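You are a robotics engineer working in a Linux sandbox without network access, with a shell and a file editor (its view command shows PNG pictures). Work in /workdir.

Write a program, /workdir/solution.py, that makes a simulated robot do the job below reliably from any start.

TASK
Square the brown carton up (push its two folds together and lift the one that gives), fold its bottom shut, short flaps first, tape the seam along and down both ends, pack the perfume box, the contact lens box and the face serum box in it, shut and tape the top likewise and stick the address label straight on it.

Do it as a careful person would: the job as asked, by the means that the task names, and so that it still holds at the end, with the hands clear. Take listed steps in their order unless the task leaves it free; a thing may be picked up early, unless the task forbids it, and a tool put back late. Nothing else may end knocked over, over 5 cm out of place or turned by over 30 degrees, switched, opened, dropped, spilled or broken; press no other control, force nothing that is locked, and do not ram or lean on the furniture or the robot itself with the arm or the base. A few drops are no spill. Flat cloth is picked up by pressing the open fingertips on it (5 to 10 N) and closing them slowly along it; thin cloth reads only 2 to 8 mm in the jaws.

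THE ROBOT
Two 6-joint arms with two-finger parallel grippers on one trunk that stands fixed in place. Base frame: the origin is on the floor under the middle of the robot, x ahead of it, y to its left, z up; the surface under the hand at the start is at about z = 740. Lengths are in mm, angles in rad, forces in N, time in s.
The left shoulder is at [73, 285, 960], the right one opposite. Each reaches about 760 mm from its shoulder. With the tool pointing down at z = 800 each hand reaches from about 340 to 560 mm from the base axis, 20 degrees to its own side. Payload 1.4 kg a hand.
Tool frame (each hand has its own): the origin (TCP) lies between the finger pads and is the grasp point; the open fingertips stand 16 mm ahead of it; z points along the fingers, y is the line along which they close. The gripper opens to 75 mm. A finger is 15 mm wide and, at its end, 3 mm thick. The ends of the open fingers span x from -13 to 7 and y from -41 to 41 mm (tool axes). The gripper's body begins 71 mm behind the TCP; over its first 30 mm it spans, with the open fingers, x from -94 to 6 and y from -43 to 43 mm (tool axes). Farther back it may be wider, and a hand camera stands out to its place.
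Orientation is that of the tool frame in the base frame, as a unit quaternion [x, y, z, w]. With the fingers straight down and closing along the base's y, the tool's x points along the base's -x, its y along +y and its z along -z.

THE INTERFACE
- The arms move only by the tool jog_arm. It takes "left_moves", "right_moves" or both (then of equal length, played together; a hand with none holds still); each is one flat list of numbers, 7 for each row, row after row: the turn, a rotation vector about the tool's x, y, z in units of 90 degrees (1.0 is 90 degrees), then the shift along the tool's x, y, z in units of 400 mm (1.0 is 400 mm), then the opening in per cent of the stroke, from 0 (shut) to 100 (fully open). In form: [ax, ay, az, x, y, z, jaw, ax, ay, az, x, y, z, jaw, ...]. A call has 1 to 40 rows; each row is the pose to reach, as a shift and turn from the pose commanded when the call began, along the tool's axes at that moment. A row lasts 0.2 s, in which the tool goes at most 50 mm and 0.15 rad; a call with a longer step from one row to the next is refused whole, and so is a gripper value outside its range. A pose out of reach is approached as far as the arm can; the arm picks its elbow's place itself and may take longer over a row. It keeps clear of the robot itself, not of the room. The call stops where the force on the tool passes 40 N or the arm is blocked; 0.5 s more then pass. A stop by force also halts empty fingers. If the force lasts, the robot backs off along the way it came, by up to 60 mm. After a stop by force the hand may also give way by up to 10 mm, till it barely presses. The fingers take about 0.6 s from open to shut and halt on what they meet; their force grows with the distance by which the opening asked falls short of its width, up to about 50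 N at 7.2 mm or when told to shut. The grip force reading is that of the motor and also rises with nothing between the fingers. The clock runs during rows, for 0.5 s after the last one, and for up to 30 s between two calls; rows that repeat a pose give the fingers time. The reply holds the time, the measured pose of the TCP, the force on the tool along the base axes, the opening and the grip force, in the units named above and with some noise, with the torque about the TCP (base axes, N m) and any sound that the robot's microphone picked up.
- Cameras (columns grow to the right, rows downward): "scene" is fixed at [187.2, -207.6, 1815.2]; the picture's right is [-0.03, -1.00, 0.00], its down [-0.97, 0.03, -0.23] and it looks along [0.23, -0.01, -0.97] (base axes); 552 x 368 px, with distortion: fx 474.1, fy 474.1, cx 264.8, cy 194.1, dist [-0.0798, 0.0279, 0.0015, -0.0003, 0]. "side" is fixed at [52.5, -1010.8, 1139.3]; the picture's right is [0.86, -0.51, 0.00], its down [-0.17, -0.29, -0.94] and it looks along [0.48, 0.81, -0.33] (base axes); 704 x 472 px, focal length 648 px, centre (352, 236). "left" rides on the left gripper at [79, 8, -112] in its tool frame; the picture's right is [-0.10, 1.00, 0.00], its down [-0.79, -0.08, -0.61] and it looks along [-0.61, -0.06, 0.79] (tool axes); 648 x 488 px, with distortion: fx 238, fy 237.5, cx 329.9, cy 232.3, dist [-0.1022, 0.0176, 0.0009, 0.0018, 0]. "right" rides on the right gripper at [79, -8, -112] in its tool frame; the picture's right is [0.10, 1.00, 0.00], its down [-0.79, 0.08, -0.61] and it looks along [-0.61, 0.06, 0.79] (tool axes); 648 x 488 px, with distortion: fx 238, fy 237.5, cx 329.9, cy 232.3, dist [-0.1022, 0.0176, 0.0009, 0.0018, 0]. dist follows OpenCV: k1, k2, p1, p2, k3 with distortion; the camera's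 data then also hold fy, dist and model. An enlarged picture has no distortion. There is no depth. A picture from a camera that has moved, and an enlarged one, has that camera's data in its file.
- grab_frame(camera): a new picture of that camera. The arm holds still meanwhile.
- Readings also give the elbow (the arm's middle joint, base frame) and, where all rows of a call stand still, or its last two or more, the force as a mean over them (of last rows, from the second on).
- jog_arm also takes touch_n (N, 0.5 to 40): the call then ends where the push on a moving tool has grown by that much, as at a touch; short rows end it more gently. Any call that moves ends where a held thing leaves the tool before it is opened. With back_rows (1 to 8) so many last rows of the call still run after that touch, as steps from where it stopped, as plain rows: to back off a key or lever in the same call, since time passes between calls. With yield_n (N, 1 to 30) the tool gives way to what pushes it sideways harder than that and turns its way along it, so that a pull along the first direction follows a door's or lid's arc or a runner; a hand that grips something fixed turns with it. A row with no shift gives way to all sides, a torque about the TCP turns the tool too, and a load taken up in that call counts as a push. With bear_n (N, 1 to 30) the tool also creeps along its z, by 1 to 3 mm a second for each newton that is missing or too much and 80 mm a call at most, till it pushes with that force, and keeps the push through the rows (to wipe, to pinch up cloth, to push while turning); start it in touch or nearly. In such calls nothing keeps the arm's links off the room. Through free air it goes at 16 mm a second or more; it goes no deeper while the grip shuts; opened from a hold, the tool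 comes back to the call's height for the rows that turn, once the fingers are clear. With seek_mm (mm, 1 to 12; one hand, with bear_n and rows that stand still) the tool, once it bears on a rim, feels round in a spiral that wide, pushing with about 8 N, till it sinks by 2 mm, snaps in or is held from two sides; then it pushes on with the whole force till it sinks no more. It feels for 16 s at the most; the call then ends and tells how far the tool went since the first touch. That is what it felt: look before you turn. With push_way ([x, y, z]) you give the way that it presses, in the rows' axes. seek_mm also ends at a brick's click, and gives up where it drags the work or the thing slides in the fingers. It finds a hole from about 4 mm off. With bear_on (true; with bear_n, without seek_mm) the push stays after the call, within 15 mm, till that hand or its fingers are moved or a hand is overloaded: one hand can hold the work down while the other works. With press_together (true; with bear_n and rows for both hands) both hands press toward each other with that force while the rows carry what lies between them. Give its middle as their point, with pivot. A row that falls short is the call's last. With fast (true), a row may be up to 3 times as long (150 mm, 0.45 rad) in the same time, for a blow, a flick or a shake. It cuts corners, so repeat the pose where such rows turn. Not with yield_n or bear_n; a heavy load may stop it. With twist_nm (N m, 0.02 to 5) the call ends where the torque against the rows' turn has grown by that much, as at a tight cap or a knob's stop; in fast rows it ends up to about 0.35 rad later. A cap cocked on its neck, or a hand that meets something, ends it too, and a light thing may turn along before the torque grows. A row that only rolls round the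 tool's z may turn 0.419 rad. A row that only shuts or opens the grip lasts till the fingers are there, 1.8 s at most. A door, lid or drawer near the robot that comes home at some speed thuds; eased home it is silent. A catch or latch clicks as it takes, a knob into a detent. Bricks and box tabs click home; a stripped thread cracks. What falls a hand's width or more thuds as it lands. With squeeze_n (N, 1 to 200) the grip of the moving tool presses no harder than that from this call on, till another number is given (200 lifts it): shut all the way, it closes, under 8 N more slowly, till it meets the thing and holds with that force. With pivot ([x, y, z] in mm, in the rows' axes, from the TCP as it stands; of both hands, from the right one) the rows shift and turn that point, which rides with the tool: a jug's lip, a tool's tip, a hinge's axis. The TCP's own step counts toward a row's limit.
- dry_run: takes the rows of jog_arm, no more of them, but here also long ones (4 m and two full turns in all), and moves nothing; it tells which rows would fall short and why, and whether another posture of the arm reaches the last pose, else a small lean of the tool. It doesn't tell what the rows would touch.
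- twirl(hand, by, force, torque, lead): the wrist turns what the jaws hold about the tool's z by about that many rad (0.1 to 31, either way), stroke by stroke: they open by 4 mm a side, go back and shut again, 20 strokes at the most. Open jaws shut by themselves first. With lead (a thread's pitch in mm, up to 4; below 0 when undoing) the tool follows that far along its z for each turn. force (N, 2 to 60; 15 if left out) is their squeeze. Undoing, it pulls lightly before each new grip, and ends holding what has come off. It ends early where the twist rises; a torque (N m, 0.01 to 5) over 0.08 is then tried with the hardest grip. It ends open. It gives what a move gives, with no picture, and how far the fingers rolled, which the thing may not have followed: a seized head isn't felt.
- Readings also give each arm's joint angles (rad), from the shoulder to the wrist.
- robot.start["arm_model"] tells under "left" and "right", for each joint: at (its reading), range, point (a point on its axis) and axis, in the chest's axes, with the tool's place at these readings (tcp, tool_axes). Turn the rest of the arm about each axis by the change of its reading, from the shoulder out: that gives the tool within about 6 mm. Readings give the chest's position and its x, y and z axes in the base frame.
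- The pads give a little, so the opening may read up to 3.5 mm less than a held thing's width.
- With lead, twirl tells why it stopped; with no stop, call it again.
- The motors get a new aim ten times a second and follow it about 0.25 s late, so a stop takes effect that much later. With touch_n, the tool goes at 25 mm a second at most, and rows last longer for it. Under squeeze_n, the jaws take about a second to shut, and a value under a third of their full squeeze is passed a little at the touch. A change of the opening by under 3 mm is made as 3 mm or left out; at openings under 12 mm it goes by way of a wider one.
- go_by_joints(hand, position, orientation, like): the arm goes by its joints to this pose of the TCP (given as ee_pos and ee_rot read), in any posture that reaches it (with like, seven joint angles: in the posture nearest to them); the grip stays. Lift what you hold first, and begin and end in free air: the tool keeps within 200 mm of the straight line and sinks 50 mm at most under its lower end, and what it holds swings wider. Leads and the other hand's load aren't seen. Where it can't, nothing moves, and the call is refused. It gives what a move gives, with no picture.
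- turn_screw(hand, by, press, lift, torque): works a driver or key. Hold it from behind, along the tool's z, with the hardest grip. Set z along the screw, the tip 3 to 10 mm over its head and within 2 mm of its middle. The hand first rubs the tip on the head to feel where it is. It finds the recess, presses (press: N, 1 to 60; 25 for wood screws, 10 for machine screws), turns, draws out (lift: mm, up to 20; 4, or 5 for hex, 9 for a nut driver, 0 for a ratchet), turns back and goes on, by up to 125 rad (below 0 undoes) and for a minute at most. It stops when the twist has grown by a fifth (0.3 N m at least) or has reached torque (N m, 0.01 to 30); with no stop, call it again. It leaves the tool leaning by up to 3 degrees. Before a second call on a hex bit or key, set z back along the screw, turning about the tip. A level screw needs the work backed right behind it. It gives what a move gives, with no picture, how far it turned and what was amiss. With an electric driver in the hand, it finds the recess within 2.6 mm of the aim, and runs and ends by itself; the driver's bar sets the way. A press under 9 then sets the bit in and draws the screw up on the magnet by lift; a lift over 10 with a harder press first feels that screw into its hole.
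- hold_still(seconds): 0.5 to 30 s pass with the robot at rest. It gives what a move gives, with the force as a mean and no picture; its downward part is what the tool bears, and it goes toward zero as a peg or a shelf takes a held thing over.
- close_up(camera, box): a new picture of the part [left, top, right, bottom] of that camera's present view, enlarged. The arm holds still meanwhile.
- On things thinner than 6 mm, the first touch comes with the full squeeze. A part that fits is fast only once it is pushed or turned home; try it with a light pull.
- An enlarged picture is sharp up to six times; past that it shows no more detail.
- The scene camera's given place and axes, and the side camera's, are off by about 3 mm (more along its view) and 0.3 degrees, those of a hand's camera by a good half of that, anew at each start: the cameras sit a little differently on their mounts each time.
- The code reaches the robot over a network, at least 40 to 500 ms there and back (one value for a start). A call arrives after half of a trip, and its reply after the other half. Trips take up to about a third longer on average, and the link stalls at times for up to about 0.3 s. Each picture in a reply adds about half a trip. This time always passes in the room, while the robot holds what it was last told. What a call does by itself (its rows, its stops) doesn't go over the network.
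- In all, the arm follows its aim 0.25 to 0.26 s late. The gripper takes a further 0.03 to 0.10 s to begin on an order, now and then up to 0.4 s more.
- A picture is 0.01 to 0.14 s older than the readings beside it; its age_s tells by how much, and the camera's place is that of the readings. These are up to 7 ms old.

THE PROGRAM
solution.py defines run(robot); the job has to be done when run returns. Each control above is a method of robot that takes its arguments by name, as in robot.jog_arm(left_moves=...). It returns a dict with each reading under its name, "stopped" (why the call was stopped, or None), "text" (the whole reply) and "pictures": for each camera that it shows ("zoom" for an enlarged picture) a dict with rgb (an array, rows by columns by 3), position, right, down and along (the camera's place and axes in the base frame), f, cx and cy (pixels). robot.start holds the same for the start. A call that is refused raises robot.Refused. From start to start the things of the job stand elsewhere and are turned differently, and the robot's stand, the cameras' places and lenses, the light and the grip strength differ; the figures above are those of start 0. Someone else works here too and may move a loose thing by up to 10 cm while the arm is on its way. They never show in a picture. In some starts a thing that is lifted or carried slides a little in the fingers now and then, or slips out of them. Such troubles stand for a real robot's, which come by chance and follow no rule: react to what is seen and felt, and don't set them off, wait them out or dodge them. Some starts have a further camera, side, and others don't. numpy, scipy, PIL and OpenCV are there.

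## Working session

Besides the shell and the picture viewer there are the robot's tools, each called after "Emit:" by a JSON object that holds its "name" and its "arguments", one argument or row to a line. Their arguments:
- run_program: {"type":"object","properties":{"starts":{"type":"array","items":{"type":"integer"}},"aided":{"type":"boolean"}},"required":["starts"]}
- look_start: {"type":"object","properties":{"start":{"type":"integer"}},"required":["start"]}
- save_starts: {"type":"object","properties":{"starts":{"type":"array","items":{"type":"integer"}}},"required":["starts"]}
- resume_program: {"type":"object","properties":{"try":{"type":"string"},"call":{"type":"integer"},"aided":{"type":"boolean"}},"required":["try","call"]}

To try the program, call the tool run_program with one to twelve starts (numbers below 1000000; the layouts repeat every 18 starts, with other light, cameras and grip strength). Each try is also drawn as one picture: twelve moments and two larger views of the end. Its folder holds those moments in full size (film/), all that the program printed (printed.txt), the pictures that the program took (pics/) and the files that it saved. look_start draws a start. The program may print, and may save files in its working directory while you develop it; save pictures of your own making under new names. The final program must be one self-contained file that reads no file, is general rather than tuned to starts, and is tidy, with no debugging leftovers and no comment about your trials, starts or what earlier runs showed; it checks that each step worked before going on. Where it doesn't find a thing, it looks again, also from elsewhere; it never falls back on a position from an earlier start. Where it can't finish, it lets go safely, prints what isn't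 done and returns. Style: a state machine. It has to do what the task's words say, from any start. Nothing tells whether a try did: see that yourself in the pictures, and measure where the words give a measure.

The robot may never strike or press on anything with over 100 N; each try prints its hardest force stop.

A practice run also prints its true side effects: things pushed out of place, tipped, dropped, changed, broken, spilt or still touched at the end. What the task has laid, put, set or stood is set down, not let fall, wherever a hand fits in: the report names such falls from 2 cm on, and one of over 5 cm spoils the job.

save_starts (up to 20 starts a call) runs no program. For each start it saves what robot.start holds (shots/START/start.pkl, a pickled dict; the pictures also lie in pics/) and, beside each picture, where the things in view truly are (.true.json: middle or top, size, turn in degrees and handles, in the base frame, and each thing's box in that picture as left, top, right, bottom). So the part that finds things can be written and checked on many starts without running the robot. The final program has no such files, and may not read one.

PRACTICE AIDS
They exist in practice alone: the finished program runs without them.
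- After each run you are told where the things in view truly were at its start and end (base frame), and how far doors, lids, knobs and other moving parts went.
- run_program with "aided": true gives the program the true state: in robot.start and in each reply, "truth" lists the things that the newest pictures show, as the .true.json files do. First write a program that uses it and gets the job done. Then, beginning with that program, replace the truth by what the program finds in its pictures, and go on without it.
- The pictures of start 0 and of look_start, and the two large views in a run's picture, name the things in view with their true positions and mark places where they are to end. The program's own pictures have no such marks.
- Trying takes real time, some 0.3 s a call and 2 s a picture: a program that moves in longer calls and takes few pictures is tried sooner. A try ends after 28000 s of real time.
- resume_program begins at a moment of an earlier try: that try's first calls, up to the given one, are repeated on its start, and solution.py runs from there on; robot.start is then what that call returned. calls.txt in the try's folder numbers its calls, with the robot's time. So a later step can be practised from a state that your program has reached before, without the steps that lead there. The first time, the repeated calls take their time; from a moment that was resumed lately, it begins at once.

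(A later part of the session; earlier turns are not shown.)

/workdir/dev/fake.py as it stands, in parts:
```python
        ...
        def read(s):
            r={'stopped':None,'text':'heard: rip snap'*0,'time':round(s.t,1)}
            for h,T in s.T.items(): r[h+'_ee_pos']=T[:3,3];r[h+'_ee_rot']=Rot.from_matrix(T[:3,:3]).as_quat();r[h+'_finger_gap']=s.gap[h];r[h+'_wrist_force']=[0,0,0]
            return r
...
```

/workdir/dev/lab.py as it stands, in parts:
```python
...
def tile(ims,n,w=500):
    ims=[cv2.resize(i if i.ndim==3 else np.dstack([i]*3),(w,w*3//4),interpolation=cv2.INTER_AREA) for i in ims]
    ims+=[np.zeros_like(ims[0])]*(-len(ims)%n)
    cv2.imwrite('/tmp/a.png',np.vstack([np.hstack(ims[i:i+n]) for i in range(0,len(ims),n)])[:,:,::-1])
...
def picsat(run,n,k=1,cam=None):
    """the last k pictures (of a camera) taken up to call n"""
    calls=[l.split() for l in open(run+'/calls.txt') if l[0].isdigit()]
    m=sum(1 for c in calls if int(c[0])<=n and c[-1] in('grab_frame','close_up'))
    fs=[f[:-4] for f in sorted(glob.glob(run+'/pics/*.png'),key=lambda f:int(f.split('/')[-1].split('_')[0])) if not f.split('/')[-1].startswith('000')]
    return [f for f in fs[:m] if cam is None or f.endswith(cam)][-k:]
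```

```bash
cd /workdir && cat dev/arms.py dev/moves.py
```

```text
# ---------------------------------------------------------------- moving the arms

HANDS = (LEFT, RIGHT)
OTHER = {LEFT: RIGHT, RIGHT: LEFT}
STROKE = 75.0
STIFFNESS = vec(370, 370, 280, 20, 16, 15) * 1000
# The trunk: its slab, the arms' mounts and the mast; and the berth that the motors keep round it.
BODY = [block(30, 0, 0, (260, 850, 125)), *[block(*MOUNT[h][:2], 0, (104, 92, 250)) for h in HANDS], block(-35, 0, 0, (52, 52, 900))]
BERTH = [block(30, 0, 0, (278, 868, 130))] + BODY[1:]
TOP = pose(np.eye(3), (900, 0, TABLE - 50)), vec(780, 1500, 50)


class Trouble(Exception):
    """A step can't go on as planned."""


class Stopped(Trouble):
    """The robot has ended a move early."""


class Spent(Trouble):
    """A step has failed too often."""


def down(yaw=0.0, pitch=0.0, roll=0.0):
    """Tool axes pointing down, turned by yaw; the fingers lean outward by pitch and to the left by roll (degrees)."""
    return rot(Z, yaw * DEG) @ rot(Y, -pitch * DEG) @ rot(X, roll * DEG) @ np.diag([-1.0, 1, -1])


PARK = {LEFT: pose(down(72), (160, 600, 975)), RIGHT: pose(down(-72), (160, -600, 975))}


def placed(R, point, on_tool=TIP):
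    """The tool pose with axes R that puts a point of the tool at a given place."""
    return pose(R, np.asarray(point, float) - R @ np.asarray(on_tool, float))


class Arms:
    """Both arms, in true poses: what the motors read is corrected by each arm's joint offsets and shift."""

    def __init__(self, robot):
        self.robot, self.reading = robot, robot.start
        self.fix = {h: np.zeros(9) for h in HANDS}
        self.sent = {h: self.raw(h) for h in HANDS}
        self.jaw = {h: 100.0 for h in HANDS}
        self.load = {h: None for h in HANDS}
        self.random = np.random.default_rng(0)
        self.heard = ""
        self.adrift = set()
        self.failures = Counter()
        self.guard = None

    def raw(self, hand):
        return pose(Rot.from_quat(self.reading[hand + "_ee_rot"]).as_matrix(), self.reading[hand + "_ee_pos"])

    def joints(self, hand):
        return np.delete(np.array(self.reading[hand + "_joint angles"], float), 2)

    def true(self, hand, T, fix=None):
        fix = self.fix[hand] if fix is None else fix
        return shifted(chain(hand, solve(hand, T)[0] + fix[:6])[0], fix[6:])

    def solve(self, hand, T):
        """The motors' angles for a true pose, and their distance from the joints' ends."""
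        q, margin = solve(hand, shifted(T, -self.fix[hand][6:]))
        own = q - self.fix[hand][:6]
        return own, min(margin, np.min(own - Q_LOW), np.min(Q_HIGH - own))

    def forward(self, hand, q):
        return shifted(chain(hand, q + self.fix[hand][:6])[0], self.fix[hand][6:])

    def at(self, hand):
        return self.true(hand, self.raw(hand))

    def aim(self, hand):
        return self.true(hand, self.sent[hand])

    def miss(self, hand, T=None):
        """How far the fingertips are from where they are aimed, or from where they would be with the tool at T."""
        return apply(self.at(hand), TIP) - apply(self.aim(hand) if T is None else T, TIP)

    def gap(self, hand):
        return float(self.reading[hand + "_finger_gap"])

    def force(self, hand):
        return np.array(self.reading.get(hand + "_mean force", self.reading[hand + "_wrist_force"]), float)

    def balls(self, hand, T=None, gap=None):
        T = self.at(hand) if T is None else T
        return balls_at(hand, T, self.gap(hand) if gap is None else gap, self.load[hand])

    def rest(self, seconds=0.5):
        self.reading = self.robot.hold_still(seconds=seconds)

    def play(self, paths, jaws=None, **options):
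        """Plays true poses as rows."""
        self.jaw.update(jaws or {})
        count = max(map(len, paths.values()))
        raws = {}
        for hand, path in paths.items():
            solved = [self.solve(hand, T) for T in path]
            if min(margin for _, margin in solved) < min(0, self.solve(hand, self.aim(hand))[1] - 0.01):
                raise Trouble(f"the {hand} hand can't reach that far")
            raws[hand] = [chain(hand, q)[0] for q, _ in solved]
            raws[hand] += raws[hand][-1:] * (count - len(path))
        for first in range(0, count, 40):
            rows = {}
            for hand, path in raws.items():
                steps = [inv(self.sent[hand]) @ T for T in path[first:first + 40]]
                rows[hand + "_moves"] = [float(v) for D in steps
                                         for v in (*rotvec(D[:3, :3]) / (np.pi / 2), *D[:3, 3] / 400, self.jaw[hand])]
            self.reading = self.robot.jog_arm(**rows, **options)
            self.heard += "".join(line for line in self.reading["text"].split("\n") if "heard" in line)
            self.sent.update({hand: path[:first + 40][-1] for hand, path in raws.items()})
            if self.reading["stopped"]:
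                self.sent = {h: self.raw(h) for h in HANDS}
                self.adrift.clear()
                why = self.reading["stopped"]
                self.load.update({h: None for h in HANDS if "left the tool" in why and f"({h} hand)" in why})
                raise Stopped(why.split(";")[0])
            if "out of reach" in self.reading["text"]:
                self.adrift.update(raws)
                lost = [h for h in raws if apart(self.sent[h], self.raw(h))[0] > 20]
                self.sent.update({h: self.raw(h) for h in lost})
                if lost:
                    raise Trouble("an arm fell short of its way")

    def regain(self, hand):
        """After a row that fell short the robot's aim isn't known; in free air this gives it a known one."""
        for T in (self.sent[hand], self.raw(hand)):
            if hand in self.adrift:
                with suppress(self.robot.Refused):
                    self.reading = self.robot.go_by_joints(
                        hand=hand, position=T[:3, 3].tolist(), orientation=Rot.from_matrix(T[:3, :3]).as_quat().tolist(),
                        like=list(self.reading[hand + "_joint angles"]))
                    self.sent[hand] = T
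                    self.adrift.discard(hand)

    def follow(self, ways, speed=150.0, spin=0.5, jaws=None, **options):
        """Takes each hand from its aim through its poses, all in step, setting off and arriving gently."""
        count = max(map(len, ways.values()))
        ways = {h: [self.aim(h)] + list(w) + list(w[-1:]) * (count - len(w)) for h, w in ways.items()}
        times = [0.0]
        for i in range(count):
            need = 1e-4
            for hand, way in ways.items():
                far, turn = apart(way[i], way[i + 1])
                swing = np.abs(self.solve(hand, way[i])[0] - self.solve(hand, way[i + 1])[0]).max()
                need = max(need, far / min(speed, 220), turn / min(spin, 0.65), swing / 0.8)
            times.append(times[-1] + need)
        rows = int(np.ceil(times[-1] / 0.2)) + (1 if times[-1] > 0.4 else 0)
        pace = np.ones(rows)
        pace[[0, -1]] = 0.5
        moments = np.interp(np.cumsum(pace) / pace.sum() * times[-1], times, np.arange(count + 1))
        legs = np.minimum(moments.astype(int), count - 1)
        paths = {h: [blend(w[i], w[i + 1], m - i) for i, m in zip(legs, moments)] for h, w in ways.items()}
        self.play(paths, jaws, **options)

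    def move(self, hand, *way, **options):
        self.follow({hand: way}, **options)

    def shift(self, hand, by, **options):
        self.move(hand, shifted(self.aim(hand), np.asarray(by, float)), **options)

    def lower(self, hand, poses, speed=70.0):
        """Takes the hand down pose by pose. Tells whether it got there, or has come to bear on something and gone no farther."""
        free = self.miss(hand)[2]
        for T in poses:
            self.move(hand, T, speed=speed)
            if self.miss(hand)[2] > free + 6:
                return False
        return True

    def back_off(self, hand, way=None):
        """Draws the hand back from where it stands, as far as it can: along its fingers unless a way is given, else upward."""
        T = self.at(hand)
        room = min(self.own_room(hand, T, self.balls(hand, T)), 10) - 1

        def free(P):
            return self.solve(hand, P)[1] > 0.01 and self.own_room(hand, P, self.balls(hand, P)) > room

        ways = (-T[:3, 2] if way is None else way, unit(Z - T[:3, 2]), Z)
        stops = max((list(takewhile(free, [shifted(T, d * w) for d in (0, 15, 30, 45, 60)])) for w in ways), key=len)
        if apart(T, PARK[hand])[0] > 60:
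            with suppress(Trouble):
                self.move(hand, self.aim(hand), *stops, speed=60)

    def grip(self, hand, opening, **options):
        """Opens or shuts the fingers to so many mm."""
        self.play({hand: [self.aim(hand)]}, {hand: float(np.clip(opening / STROKE * 100, 0, 100))}, **options)

    def settle(self, goals, within=0.6, tries=3):
        """Trims the aims till the hands are read at their goals."""
        for _ in range(tries):
            off = {h: T for h, T in goals.items()
                   if apart(T, self.at(h))[0] > within or apart(T, self.at(h))[1] > within / 100}
            if not off:
                return
            if max(np.linalg.norm(self.miss(h)) for h in off) > 20:
                raise Trouble("a hand is held up by something")
            self.follow({h: [T @ inv(self.at(h)) @ self.aim(h)] for h, T in off.items()})

    def levers(self, hand, T, on_tool):
        """Joint torques (N mm) for each newton along the base axes at a point of the tool."""
        _, points, axes = chain(hand, self.solve(hand, T)[0] + self.fix[hand][:6])
        return np.cross(axes, apply(T, on_tool) - self.fix[hand][6:] - points)

    def exerting(self, hand, T, *pushes):
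        """The aim at which the soft arm stands at T while it exerts these (point of the tool, force)."""
        torque = sum(self.levers(hand, T, point) @ force for point, force in pushes)
        return self.forward(hand, self.solve(hand, T)[0] + torque / STIFFNESS)

    def felt(self, hand, on_tool, *known):
        """The force that the tool exerts at a point, besides the known ones, judged by how the joints give way."""
        T = self.at(hand)
        give = self.solve(hand, self.aim(hand))[0] - self.solve(hand, T)[0]
        give -= sum(self.levers(hand, T, point) @ force for point, force in known) / STIFFNESS
        return np.linalg.lstsq(self.levers(hand, T, on_tool) / STIFFNESS[:, None], give, rcond=None)[0]

    def press_through(self, ways, speed=50.0):
        """Leads loaded hands through poses, adding to each pose what the arm has given way so far."""
        for goals in zip(*ways.values()):
            aims = {}
            for hand, T in zip(ways, goals):
                give = self.solve(hand, self.aim(hand))[0] - self.solve(hand, self.at(hand))[0]
                aims[hand] = [self.forward(hand, self.solve(hand, T)[0] + give)]
            self.follow(aims, speed)

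    def own_room(self, hand, T, balls):
        """How far the balls stay from their own upper arm, and from the berth that the motors keep round the trunk."""
        read = carried(T @ inv(chain(hand, self.solve(hand, T)[0])[0]), balls)
        read[CAMERA_BALL, 3] -= 9
        return min(clearance(read, BERTH), own_clearance(hand, T, balls))

    def room(self, hand, T, boxes, others, gap=None):
        """How far hand, load and arm stay from the boxes, the table, the trunk and the other arm's balls."""
        balls = self.balls(hand, T, gap)
        return min(clearance(balls, boxes + [TOP]), ball_clearance(balls, others) - 10, self.own_room(hand, T, balls))

    def route(self, hand, goal, boxes, keep=20.0):
        """Poses that lead the hand by its joints to the goal, clear of everything."""
        others = self.balls(OTHER[hand])
        start = self.aim(hand)
        (first, _), (last, margin) = self.solve(hand, start), self.solve(hand, goal)
        if margin < 0:
            raise Trouble(f"the {hand} hand can't reach that far")
        ends = [(T, self.room(hand, T, boxes, others)) for T in (start, goal)]
        if ends[1][1] < 0:
            raise Trouble(f"no room for the {hand} hand there")

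        def poses(a, b):
            n = int(np.abs(b - a).max() / 0.05) + 1
            return [self.forward(hand, a + (b - a) * (i + 1) / n) for i in range(n)]

        def clear(a, b):
            way = poses(a, b)
            for T in way[len(way) // 2::2] + way[::2]:
                need = min([keep] + [room - 2 + 0.15 * apart(T, end)[0] for end, room in ends])
                if self.room(hand, T, boxes, others) < need:
                    return False
            return True

        def lifted(T, q):
            ups = [self.solve(hand, shifted(T, dz * Z + dx * X)) for dz in (60, 130, 210, 300) for dx in (0, -60)]
            return [q] + [up for up, margin in ups if margin > 0.02 and clear(q, up)]

        def length(stops):
            return sum(np.abs(b - a).max() for a, b in zip(stops[:-1], stops[1:]))

        def joined(stops):
            return [T for a, b in zip(stops[:-1], stops[1:]) for T in poses(a, b)]

        if clear(first, last):
            return poses(first, last)
        outs, ins = lifted(start, first), lifted(goal, last)
        for stops in sorted(([first, a, b, last] for a in outs for b in ins), key=length):
            if clear(stops[1], stops[2]):
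                return joined(stops)
        for attempt in range(150):
            a, b = outs[self.random.integers(len(outs))], ins[self.random.integers(len(ins))]
            via = np.clip((a + b) / 2 + self.random.normal(0, 0.25 + attempt / 200, 6), Q_LOW + 0.15, Q_HIGH - 0.15)
            same = np.abs(self.solve(hand, self.forward(hand, via))[0] - via).max() < 1e-3
            way = joined([first, a, via, b, last]) if same and clear(a, via) and clear(via, b) else None
            if way and min(self.solve(hand, T)[1] for T in way) > 0:
                return way
        raise Trouble(f"no clear way for the {hand} hand")

    def lowered(self, hand, way, boxes):
        """The same way, but as low over the table as there is room."""
        others = self.balls(OTHER[hand])

        def free(T):
            return self.solve(hand, T)[1] > 0.1 and self.room(hand, T, boxes, others) > 30

        depths = vec(0, *[15 * len(list(takewhile(free, [shifted(T, -d * Z) for d in range(15, 181, 15)]))) for T in way[1:-1]], 0)
        steps = np.arange(len(depths))
        return [shifted(T, -np.min(depths + 12 * np.abs(steps - n)) * Z) for n, T in enumerate(way)]

    def travel(self, hand, goal, boxes, keep=20.0, guarded=True, low=False):
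        """Takes the hand to a pose, and lets the guard see whether the work is still where it was."""
        self.regain(hand)
        way = self.route(hand, goal, boxes, keep)
        self.follow({hand: self.lowered(hand, way, boxes) if low else way}, 220, 0.65)
        self.regain(hand)
        if guarded and self.guard:
            self.guard()

# ---------------------------------------------------------------- choosing postures

Posture = namedtuple("Posture", "spare at")


def choices(*ranges):
    """All combinations, those of early entries first."""
    indices = sorted(product(*(range(len(r)) for r in ranges)), key=sum)
    return [tuple(r[i] for r, i in zip(ranges, index)) for index in indices]


def score(arms, hand, steps, gap, others, enough, beat):
    """The least of reach margin (in half degrees) and clearance (mm) over steps: (pose, boxes to avoid, boxes the tip may touch)."""
    worst = enough
    for T, _, _ in steps:
        worst = min(worst, arms.solve(hand, T)[1] / DEG * 2 - 6)
        if worst <= beat:
            return worst
    for T, avoid, touch in steps:
        balls = arms.balls(hand, T, gap)
        depth = (balls[:, :3] - T[:3, 3]) @ T[:3, 2] + balls[:, 3]
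        hind = balls[(depth < -12) | (np.arange(len(balls)) >= 2 * len(FINGER))]
        worst = min(worst, clearance(balls, avoid), clearance(hind, touch + [TOP]), arms.own_room(hand, T, balls))
        if others is not None:
            worst = min(worst, ball_clearance(balls, others) - 10)
        if worst <= beat:
            break
    return worst


def choose(arms, hand, at, options, steps, gap, enough, others=None):
    """Of the postures at(option, ...), the first whose steps have enough room, else the one with most.

    One that has just failed twice is taken only where no other will do.
    """
    top = Posture(-np.inf, None)
    for option in sorted(options, key=lambda option: arms.failures[hand, option] // 2):
        if arms.failures[hand, option] >= 2 and top.spare >= 3:
            break
        posture = partial(at, option)
        spare = score(arms, hand, steps(posture), gap, others, enough, top.spare)
        if spare > top.spare:
            top = Posture(spare, posture)
        if spare >= enough:
            break
    return top


@contextmanager
def trying(arms, hand, at):
    """Counts the failures of a posture, till a step succeeds."""
    arms.failures[hand, at.args[0]] += 1
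    yield
    arms.failures.clear()


def need(posture, what, least=0.0):
    """A posture's poses, if it has room."""
    if posture.spare < least:
        raise Trouble(f"no room to {what}")
    return posture.at


def leaning(away, lean, x):
    """Tool axes pointing down, the hand leaning by so many degrees toward a level direction."""
    return frame(-Z * np.cos(lean * DEG) - away * np.sin(lean * DEG), x)


def carton_room(K, boxes):
    """How far the carton stays from the boxes."""
    points = np.vstack([apply(T, RIM[::2] * half) for T, half in K.panels()])
    return clearance(np.column_stack([points, np.full(len(points), BOARD / 2)]), boxes + BODY)


def bearing(arms, hand, T, force):
    """The aim for T, taken to the height that the fingertips have now, at which they exert that force."""
    return arms.exerting(hand, shifted(T, arms.miss(hand, T)[2] * Z), (TIP, force))


def touch_down(arms, goals, force):
    """Lowers the fingertips till they bear on something with that force."""
    for _ in range(8):
        before = [arms.at(h)[2, 3] for h in goals]
        arms.follow({h: [bearing(arms, h, T, -force * Z)] for h, T in goals.items()}, 30)
        if max(z - arms.at(h)[2, 3] for z, h in zip(before, goals)) < 0.3:
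            return
    raise Trouble("the fingertips met nothing")
```

```bash
cd /workdir && cat dev/turn.py; cat v.py; cat runs/090_start2002/calls.txt | sed -n '305,345p;365,405p' | cut -c1-200; grep TEXT runs/090_start2002/log.txt | cut -c1-250
```

```text
# ---------------------------------------------------------------- carrying the carton between the fingertips

TIP_CORNERS = np.array([(x, y, 16) for x in (-8, 5) for y in (-3, 3)], float)
CLAMP = 14.0


def on_end_wall(hand, point, yaw, lean, way, gap=0):
    """Shut fingertips at the hand's end of the carton, on the axis through a point."""
    far, left = rot(Z, yaw * DEG + 1e-9).T[:2]
    own = SIDE[hand] * left
    away = own * np.cos(way * DEG) - far * np.sin(way * DEG)
    R = leaning(away, lean, np.cross(Z, away) * SIDE[hand])
    corner = TIP_CORNERS[np.argmax(TIP_CORNERS @ R.T @ (1e-3 * R[:, 0] - own))]
    return placed(R, point + own * (HALF[0] + gap), corner)


def clamping(arms, hand, T, yaw, force):
    return arms.exerting(hand, T, (TIP, -force * SIDE[hand] * rot(Z, yaw * DEG + 1e-9)[:, 1]))


def tumbled(K):
    """The carton with its near side turned up."""
    return K.set_down(turned(K.T, K.left, np.pi / 2, K.middle))


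def carry_way(K, N):
    """The carton's states on the way from K to N, and the point in it that the fingertips' axis goes through.

    To lay the carton down, that axis is near one long wall: the carton's own weight tips it while it is lifted,
    and it comes down on the arc round its lid's lower edge.
    """
    stations = [K.moved(*(K.middle + s * (N.middle - K.middle))[:2], K.yaw + s * (N.yaw - K.yaw)) for s in (0, 0.5, 1)]
    if K.lying == N.lying:
        return [K, *[M.copy(shifted(M.T, 20 * Z)) for M in stations], N], K.T[:3, :3].T @ (28 * Z)
    hub = K.T[:3, :3].T @ (-38 * K.far - 6 * Z)
    edge = N.middle - (WALL_HALF[0] + FLAP) * N.far - HALF[2] * Z
    landing = [N.copy(turned(N.T, N.left, 1e-9 - a * DEG, edge)) for a in (30, 20, 10, 0)]
    first, last = apply(K.T, hub) + 15 * K.far, apply(landing[0].T, hub) + 8 * Z
    first[2] = last[2]
    hanging = [K.copy(placed(rot(M.left, tilt * DEG) @ M.T[:3, :3], first + s * (last - first), hub))
               for M, s, tilt in zip(stations, (0, 0.5, 1), (55, 80, 80))]
    return [K, *hanging, *landing], hub


def carry_posture(arms, K, N, hand, boxes):
    """at(station, gap) for carrying the carton from K to N."""
    way, hub = carry_way(K, N)

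    def at(option, n, gap=0):
        return on_end_wall(hand, apply(way[n].T, hub), way[n].yaw, *option, gap)

    def steps(at):
        return ([(at(n, 22), boxes + way[n].panels(), []) for n in (0, -1)]
                + [(at(n), boxes, way[n].panels()) for n in (0, 2, -1)]
                + [(clamping(arms, hand, at(n), way[n].yaw, CLAMP), [], []) for n in (1, 3)])

    return choose(arms, hand, at, choices((42, 48, 36, 55, 62), (15, 0, 30, 45, -15, 60)), steps, 0, 8)


def carry_spare(arms, K, N, boxes):
    room = min(carton_room(M, boxes) for M in carry_way(K, N)[0][1:])
    return min(room - 3, *(carry_posture(arms, K, N, h, boxes).spare - 2 for h in HANDS))


def carry(arms, K, N, boxes):
    """Lifts the carton between the two hands and sets it down as N."""
    way, _ = carry_way(K, N)
    at = {h: need(carry_posture(arms, K, N, h, boxes), "carry the carton") for h in HANDS}

    def go(stations, force, speed, gap=0):
        arms.follow({h: [clamping(arms, h, at[h](n, gap), way[n].yaw, force) for n in stations] for h in HANDS}, speed, 0.4)
        note("carry", stations, force, *[arms.miss(h, at[h](stations[-1], gap)) @ rot(Z, way[stations[-1]].yaw * DEG + 1e-9) for h in HANDS])

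    for hand in HANDS:
        arms.grip(hand, 0, squeeze_n=200)
        arms.travel(hand, at[hand](0, 22), boxes + K.panels(), keep=12)
    go([0], 0, 40)
    go([0], CLAMP, 30)
    go([1], CLAMP, 30)
    go([2, 3], CLAMP, 70)
    go(range(4, len(way)), CLAMP, 40)
    go([-1], 0, 40)
    go([-1], 0, 50, 22)

# ---------------------------------------------------------------- standing the open carton up by a flap

HOOK_BEND = 22.0


def flap_way(K, N, pitch):
    """The carton's states, as (carton, bend of the pinched flap): tipped on its far edge by a finger, then carried."""
    if K.lying:
        end = -int(np.sign(K.T[:3, 1] @ K.far))
        crease, _, way, out = K.flap(-end, K.facing(-Z))
        edge = apply(K.T, crease + FLAP * way * (abs(way[1]) > 0.5) + BOARD / 2 * out)
        tilt = max(pitch - HOOK_BEND, 1)
        hooked = [(K.copy(turned(K.T, K.left, a * DEG + 1e-9, edge)), a - pitch) for a in (0, tilt / 2, tilt)]
    else:
        hooked, tilt = [(K, 0)] * 3, 90
    way = []
    for s in (0.02, 0.12, 0.25, 0.4, 0.55, 0.7, 0.85, 1):
        M = K.set_down(blend(hooked[-1][0].T, N.T, s))
        way.append((M.copy(shifted(M.T, 9 * Z)), min(0, tilt + s * (90 - tilt) - pitch)))
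    return hooked + way + [(N, 0)]


def flap_room(way, boxes):
    """The carton's room on such a way, less what it may stray from it once it has left its place."""
    late = [M for M, _ in way[6:11]]
    late += [A.copy(blend(A.T, B.T, 0.5)) for A, B in zip(late, late[1:]) if way[0][0].lying]
    return min(*(carton_room(M, boxes) - 3 for M, _ in way[2:6]), *(carton_room(M, boxes) - (16 if way[0][0].lying else 6) for M in late))


def flap_posture(arms, K, N, hand, boxes):
    """A pinch on a long flap that takes the carton from K to N; at(station, back)."""
    end, i = N.upper, N.facing(N.far if K.lying else -N.far)
    ways = {pitch: flap_way(K, N, pitch) for pitch in ((30, 40, 50) if K.lying else (0,))}
    rooms = {pitch: flap_room(way, boxes) for pitch, way in ways.items()}
    pitches = [pitch for pitch in ways if rooms[pitch] >= min(0, max(rooms.values()))]

    def at(option, n, back=0):
        pitch, lean, aside, flip = option
        M, bend = ways[pitch][n]
        angle = K.flaps[end][i] + (bend * DEG if n > 2 else 0)
        crease, along, way, out = M.flap(end, i, angle)
        rim = crease + way * FLAP
        _, _, way, out = M.flap(end, i, K.flaps[end][i] + bend * DEG)
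        own = along * np.sign(M.T[:3, :3] @ along @ K.left) * SIDE[hand]
        z = -way * np.cos(lean * DEG) - own * np.sin(lean * DEG)
        under = (20, 28, 28)[n] if n < 3 and K.lying else 0
        return M.T @ placed(frame(z, flip * own), rim + way * (back - 28) + own * aside + out * under)

    def steps(at):
        stations = [(0, 55)] + [(n, 0) for n in (0, 2, 4, 6, 8, 10, 11)] + [(11, 45)]
        return [(at(n, back), boxes, ways[at.args[0][0]][n][0].without((end, i))) for n, back in stations]

    if rooms[pitches[0]] < -10:
        return Posture(rooms[pitches[0]], None)
    found = choose(arms, hand, at, choices(pitches, (35, 45, 25, 55), (40, 55, 20), (1, -1)), steps, 50, 10)
    return Posture(min(found.spare, rooms[found.at.args[0][0]] + 4), found.at)


def flap_spare(arms, K, N, boxes):
    return max(flap_posture(arms, K, N, h, boxes).spare for h in HANDS) - 2


def carry_by_flap(arms, K, N, boxes):
    """Takes the open carton by a long flap and stands it down as N."""
    postures = {h: flap_posture(arms, K, N, h, boxes) for h in HANDS}
    hand = max(HANDS, key=lambda h: postures[h].spare)
    at = need(postures[hand], "take the carton by a flap")
    note("by flap", hand, at.args[0], postures[hand].spare)
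    arms.grip(hand, 60, squeeze_n=200)
    arms.travel(hand, at(0, 55), boxes + K.panels(), keep=10)
    arms.move(hand, at(0), at(1), at(2), speed=50)
    arms.grip(hand, 0, squeeze_n=30)
    if not 0.6 < arms.gap(hand) < 6:
        raise Trouble(f"the {hand} hand didn't get hold of the flap")
    arms.move(hand, *[at(n) for n in range(3, 11)], speed=70, spin=0.4)
    note("carried", arms.miss(hand))
    back = np.zeros(3)
    if arms.miss(hand)[2] > 15:
        back = -35 * N.far
        arms.move(hand, shifted(at(10), 70 * Z), shifted(at(10), 70 * Z + back), shifted(at(10), back), speed=50)
    arms.move(hand, shifted(at(11), back), speed=25)
    note("down", arms.miss(hand), arms.force(hand))
    arms.grip(hand, 40, squeeze_n=200)
    arms.move(hand, shifted(at(11, 45), back), speed=60)
#!/usr/bin/env python3
# v.py [run] [cols] [width] [pattern]: montage of saved v*.png of a run + log
import sys,glob,cv2,numpy as np
runs=sorted(glob.glob('/workdir/runs/*'))
r=runs[-1] if len(sys.argv)<2 or sys.argv[1]=='-' else glob.glob(f'/workdir/runs/{sys.argv[1]}_*')[0]
n=int(sys.argv[2]) if len(sys.argv)>2 else 3
w=int(sys.argv[3]) if len(sys.argv)>3 else 480
fs=sorted(glob.glob(r+'/v'+(sys.argv[4] if len(sys.argv)>4 else '')+'*.png'))
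if not fs: cv2.imwrite('/tmp/a.png',np.zeros((8,8,3),np.uint8))
if fs:
    ims=[cv2.resize(cv2.imread(f),(w,w*2//3),interpolation=cv2.INTER_AREA) for f in fs]
    ims=[(255*(i/255.)**0.75).astype(np.uint8) for i in ims]
    ims+=[np.zeros_like(ims[0])]*(-len(ims)%n)
    cv2.imwrite('/tmp/a.png',np.vstack([np.hstack(ims[i:i+n]) for i in range(0,len(ims),n)]))
if len(sys.argv)<=4: print(r);print(open(r+'/log.txt').read())
305 645.2 s jog_arm
306 645.6 s grab_frame
307 646.9 s jog_arm
308 648.2 s jog_arm
309 649.3 s jog_arm
310 650.7 s jog_arm
311 651.8 s jog_arm
312 653.0 s jog_arm
313 654.4 s jog_arm
314 655.8 s hold_still
315 656.2 s grab_frame
316 658.3 s jog_arm
317 658.8 s grab_frame
318 661.5 s jog_arm
319 661.9 s grab_frame
320 669.5 s jog_arm
321 670.0 s close_up
322 670.9 s close_up
323 671.4 s close_up
324 673.9 s jog_arm
325 679.9 s jog_arm
326 680.3 s grab_frame
327 682.7 s jog_arm
328 684.7 s jog_arm
329 686.8 s jog_arm
330 689.1 s jog_arm
331 690.5 s jog_arm
332 692.7 s jog_arm
333 696.2 s jog_arm
334 696.7 s close_up
335 700.1 s grab_frame
336 701.3 s close_up
337 702.0 s grab_frame
338 702.8 s close_up
339 703.4 s grab_frame
340 704.3 s close_up
341 705.0 s grab_frame
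342 705.9 s close_up
343 708.7 s jog_arm
344 714.2 s jog_arm
345 714.6 s close_up
365 755.9 s jog_arm
366 756.2 s grab_frame
367 757.6 s jog_arm
368 758.7 s jog_arm
369 759.8 s jog_arm
370 760.8 s jog_arm
371 762.0 s jog_arm
372 763.1 s jog_arm
373 764.9 s jog_arm
374 766.3 s hold_still
375 766.7 s grab_frame
376 768.7 s jog_arm
377 769.1 s grab_frame
378 771.9 s jog_arm
379 772.2 s grab_frame
380 779.7 s jog_arm
381 780.1 s close_up
382 780.9 s close_up
383 781.5 s close_up
384 784.1 s jog_arm
385 790.0 s jog_arm
386 790.4 s grab_frame
387 792.7 s jog_arm
388 794.6 s jog_arm
389 795.8 s jog_arm
390 798.1 s jog_arm
391 799.5 s jog_arm
392 801.9 s jog_arm
393 805.4 s jog_arm
394 805.7 s close_up
395 808.6 s close_up
396 811.6 s grab_frame
397 812.9 s close_up
398 813.5 s grab_frame
399 814.4 s close_up
400 815.0 s grab_frame
401 815.9 s close_up
402 816.5 s grab_frame
403 817.4 s close_up
404 829.2 s jog_arm
405 829.6 s close_up
```

```bash
cd /workdir && ls runs/090_start2002/pics | awk -F_ '$1>=316 && $1<=323 || $1>=376 && $1<=383' | tr '\n' ' '; cat dev/lab.py; tail -30 runs/090_start2002/printed.txt; cat dev/eyes.py
```

```text
323_zoom.json 323_zoom.png 377_zoom.json 377_zoom.png 378_scene.json 378_scene.png 379_zoom.json 379_zoom.png 380_scene.json 380_scene.png 381_zoom.json 381_zoom.png 382_scene.json 382_scene.png 383_zoom.json 383_zoom.png """offline: all modules, ideal arms"""
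import os,sys,types,numpy as np
os.makedirs('/tmp/fake',exist_ok=True);_d=os.getcwd();os.chdir('/tmp/fake')
_src=open('/workdir/solution.py').read()
exec(compile(_src,'solution.py','exec'),globals());os.chdir(_d)
import pickle,json,glob
class _R: start=pickle.load(open('/workdir/shots/8/start.pkl','rb'))
a=Arms(_R())
def truth(i):
    T={}
    for f in glob.glob(f'/workdir/shots/{i}/pics/*.true.json'):
        for t in json.load(open(f))['things']: T[t['name']]=t
    return T
def seen(f):
    (rgb,fo,c,T,white),K=pickle.load(open(f,'rb'))
    v=View(dict(rgb=rgb,f=fo[0],fy=fo[1],cx=c[0]+.5,cy=c[1]+.5),T,white)
    return Sight(v,np.zeros(rgb.shape[:2],bool),False),K
def tile(ims,n,w=500):
    ims=[cv2.resize(i if i.ndim==3 else np.dstack([i]*3),(w,w*3//4),interpolation=cv2.INTER_AREA) for i in ims]
    ims+=[np.zeros_like(ims[0])]*(-len(ims)%n)
    cv2.imwrite('/tmp/a.png',np.vstack([np.hstack(ims[i:i+n]) for i in range(0,len(ims),n)])[:,:,::-1])
def ck(f):
    d=pickle.load(open(glob.glob(f)[0],'rb'));J=Job.__new__(Job);J.__dict__.update(d['j']);J.arms=Arms.__new__(Arms);J.arms.__dict__.update(d['a']);J.arms.__dict__.setdefault('failures',Counter());return J
def why(arms,hand,steps,gap,others=None):
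    for n,(T,avoid,touch) in enumerate(steps):
        q,m=arms.solve(hand,T);b=arms.balls(hand,T,gap);depth=(b[:,:3]-T[:3,3])@T[:3,2]+b[:,3];hind=(depth<-12)|(np.arange(len(b))>=2*len(FINGER))
        def w(bs,bx):
            if not bx: return '-'
            D=np.array([box_distance(*x,bs) for x in bx]);i,j=np.unravel_index(D.argmin(),D.shape);return f'{D.min():.0f}(box{i},ball{j})'
        print(' ',n,f'reach {m/DEG*2-6:.0f} j{np.minimum(q-Q_LOW,Q_HIGH-q).argmin()}','avoid',w(b,avoid),'touch',w(b[hind],touch+[TOP]),f'own {arms.own_room(hand,T,b):.0f}','' if others is None else round(ball_clearance(b,others)-10))
_choose=choose
def explain(f):
    global choose
    def c(arms,hand,at,options,steps,gap,enough,others=None):
        p=_choose(arms,hand,at,options,steps,gap,enough,others);print(hand,p.at and p.at.args,round(p.spare,1));p.at and why(arms,hand,steps(p.at),gap,others);return p
    choose=c
    try: return f()
    finally: choose=_choose
def pic(f):
    d=json.load(open(f+'.json'));d['rgb']=cv2.imread(f+'.png')[:,:,::-1];return d
def handview(run,f,gap):
    d=pickle.load(open(sorted(glob.glob(run+'/*.ck'),key=lambda f:int(f[:-3].split('_')[-1]))[-1],'rb'));A=Arms.__new__(Arms);A.__dict__.update(d['a'])
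    h=f.split('_')[-1];mount=d['e']['mount'][h];D=pic(f);raw=View(D,white=np.ones(3)).T@inv(mount);T=A.true(h,raw)
    v=View(D,T@mount);v.mount=mount;v.hidden=own_hand(v,gap);return v,T
def picsat(run,n,k=1,cam=None):
    """the last k pictures (of a camera) taken up to call n"""
    calls=[l.split() for l in open(run+'/calls.txt') if l[0].isdigit()]
    m=sum(1 for c in calls if int(c[0])<=n and c[-1] in('grab_frame','close_up'))
    fs=[f[:-4] for f in sorted(glob.glob(run+'/pics/*.png'),key=lambda f:int(f.split('/')[-1].split('_')[0])) if not f.split('/')[-1].startswith('000')]
    return [f for f in fs[:m] if cam is None or f.endswith(cam)][-k:]
tape: the carton has been moved
tape: the carton has been moved
tape: no room to carry the carton
tape: no room to carry the carton
tape: no room to carry the carton
tape: no room to carry the carton
tape: I didn't manage to tape the bottom

# ---------------------------------------------------------------- cameras and calibration

FIX_SPREAD = np.r_[np.full(6, 2.5 * DEG), 10, 10, 6]
MODEL_SPREAD = np.r_[np.full(3, 0.25 * DEG), np.full(3, 1.2)]


class Eyes:
    """Takes pictures and gives each its camera's true pose."""

    def __init__(self, robot, arms):
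        self.robot, self.arms = robot, arms
        pictures = robot.start["pictures"]
        self.mount = {h: inv(arms.raw(h)) @ View(pictures[h]).T for h in HANDS}
        self.lens = {name: View(pictures[name]) for name in (*HANDS, "scene")}
        self.white = None
        self.backdrop = np.zeros(self.lens["scene"].size[::-1], np.float32)

    def look(self, camera):
        reply = self.robot.grab_frame(camera=camera)
        data = reply["pictures"][camera]
        if camera not in HANDS:
            view = View(data)
            self.white = view.white
            return view
        raw = View(data, white=np.ones(3)).T @ inv(self.mount[camera])
        view = View(data, self.arms.true(camera, raw) @ self.mount[camera])
        view.raw, view.mount = raw, self.mount[camera]
        view.hidden = own_hand(view, self.arms.gap(camera))
        return view

    def zoom(self, point, radius):
        """An enlarged scene picture round a point."""
        lens = self.lens["scene"]
        middle = lens.project(point)
        half = radius * lens.f[0] / np.linalg.norm(lens.T[:3, 3] - point) * vec(1.3, 1)
        box = np.r_[np.maximum(middle - half, 0), np.minimum(middle + half, lens.size)]
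        reply = self.robot.close_up(camera="scene", box=[int(v) for v in box])
        return View(reply["pictures"]["zoom"], white=self.white)

    def closer(self, view, point, radius):
        """The same where the view is the scene camera's; a hand's picture is close enough as it is."""
        return self.zoom(point, radius) if view.mount is None else view

    def note_backdrop(self, K):
        """Notes where the scene camera sees brown that isn't the flat carton."""
        view = self.look("scene")
        points = np.vstack([apply(T, RIM * half) for T, half in K.panels()])
        carton = np.zeros(self.backdrop.shape, np.uint8)
        cv2.fillConvexPoly(carton, cv2.convexHull(view.project(points).astype(np.int32)), 1)
        beside = cv2.dilate(carton, np.ones((19, 19), np.uint8)) == 0
        self.backdrop[beside] = ((cv2.blur(brownness(view), (5, 5)) > -0.5) & (view.grey > 0.1))[beside]

    def sight(self, point):
        """An enlarged picture for finding the carton in, but for what the arms hide."""
        view = self.zoom(point, 200)
        balls = []
        for hand in HANDS:
            _, joints, _ = chain(hand, self.arms.solve(hand, self.arms.at(hand))[0])
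            balls += [self.arms.balls(hand), [np.r_[joints[1] + s * (joints[2] - joints[1]), 45] for s in np.linspace(0, 1, 6)]]
        points = view.on_level(np.indices(view.size).T, TABLE).reshape(view.rgb.shape)
        return Sight(view, covered(view, np.vstack(balls)), self.lens["scene"].sample(self.backdrop, points) > 0.5)

    def go_looking(self, hand, point, way, distances, boxes):
        """Takes the hand to where its camera sees a point, looking about that way."""
        arms, others = self.arms, self.arms.balls(OTHER[hand])
        tilts = [np.eye(3)] + [rot(axis, a * DEG) for a in (15, 30) for axis in (-Y, X, -X, Y)]
        for tilt, distance, yaw in choices(tilts, distances, sorted(range(-180, 180, 20), key=abs)):
            sight = tilt @ unit(way)
            T = pose(frame(sight, rot(Z, yaw * DEG + 0.01) @ -Y) @ rot(X, -0.3), point - sight * distance) @ inv(self.mount[hand])
            if arms.solve(hand, T)[1] > 0.1 and arms.room(hand, T, boxes, others, STROKE) > 25:
                arms.grip(hand, STROKE, squeeze_n=200)
                return arms.travel(hand, T, boxes, guarded=False)
        raise Trouble(f"the {hand} camera can't get a view")

    def viewpoints(self, hand, middle, boxes, count=7):
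        """Poses from which the hand's camera sees a point, unlike enough to tell all joint offsets apart."""
        arms, others = self.arms, self.arms.balls(OTHER[hand])
        poses = []
        for _ in range(4000):
            R = down(*arms.random.uniform((-100, -40, -55), (100, 40, 55)))
            sight = R @ unit(vec(-0.33, 0, 1.0))
            T = placed(R, middle - sight * arms.random.uniform(250, 360), self.mount[hand][:3, 3])
            if sight[2] < -0.6 and 200 < T[0, 3] < 540 and arms.solve(hand, T)[1] > 0.15:
                if arms.room(hand, T, boxes, others) > 60:
                    poses.append((T, self.sensitivity(hand, T)))
            if len(poses) == 60:
                break
        known, chosen = np.eye(9), []
        for _ in range(min(count, len(poses))):
            T, J = poses.pop(int(np.argmax([np.linalg.slogdet(known + J.T @ J)[1] for _, J in poses])))
            known += J.T @ J
            chosen.append(T)
        return sorted(chosen, key=lambda T: arms.solve(hand, T)[0][5])

    def sensitivity(self, hand, T):
        base = self.arms.true(hand, T, np.zeros(9)) @ self.mount[hand]
        moved = [self.arms.true(hand, T, step) @ self.mount[hand] for step in np.diag(FIX_SPREAD) / 10]
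        return np.array([difference(base, M) / MODEL_SPREAD for M in moved]).T * 10

    def calibrate(self, hand, sights):
        """Fits the arm's offsets to sights: (tool pose read, camera pose seen, that fit's normal matrix).

        Returns each sight's misfit.
        """
        spreads = [np.linalg.inv(normal / 9 + 1e-6 * np.eye(6)) + np.diag(MODEL_SPREAD ** 2) for _, _, normal in sights]
        weights = [np.linalg.inv(np.linalg.cholesky(spread)) for spread in spreads]

        def misses(x):
            rows = [weight @ difference(seen, self.arms.true(hand, raw, x * FIX_SPREAD) @ self.mount[hand])
                    for (raw, seen, _), weight in zip(sights, weights)]
            return np.concatenate(rows + [x])

        fit = least_squares(misses, self.arms.fix[hand] / FIX_SPREAD, loss="soft_l1", f_scale=2.0)
        self.arms.fix[hand] = fit.x * FIX_SPREAD
        return np.linalg.norm(fit.fun[:-9].reshape(-1, 6), axis=1)


def difference(A, B):
    """The turn and shift that lead from A to B, in A's axes."""
    D = inv(A) @ B
    return np.r_[rotvec(D[:3, :3]), D[:3, 3]]
```

```bash
cd /workdir && cat > /tmp/e.py <<'E'
exec(open('dev/lab.py').read())
r='runs/090_start2002'
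fs=picsat(r,319,1)+picsat(r,321,1)+picsat(r,326,1)+picsat(r,379,1)+picsat(r,381,1)+picsat(r,386,1)
print(fs)
tile([cv2.imread(f+'.png')[:,:,::-1] for f in fs],3,520)
E
python3 /tmp/e.py; ls runs/090_start2002/film
```

```text
['runs/090_start2002/pics/361_right', 'runs/090_start2002/pics/364_zoom', 'runs/090_start2002/pics/369_right', 'runs/090_start2002/pics/423_right', 'runs/090_start2002/pics/425_zoom', 'runs/090_start2002/pics/431_right']
00_0s.png
01_79s.png
02_145s.png
03_285s.png
04_453s.png
05_700s.png
06_790s.png
07_833s.png
08_854s.png
09_876s.png
10_898s.png
11_907s.png
```

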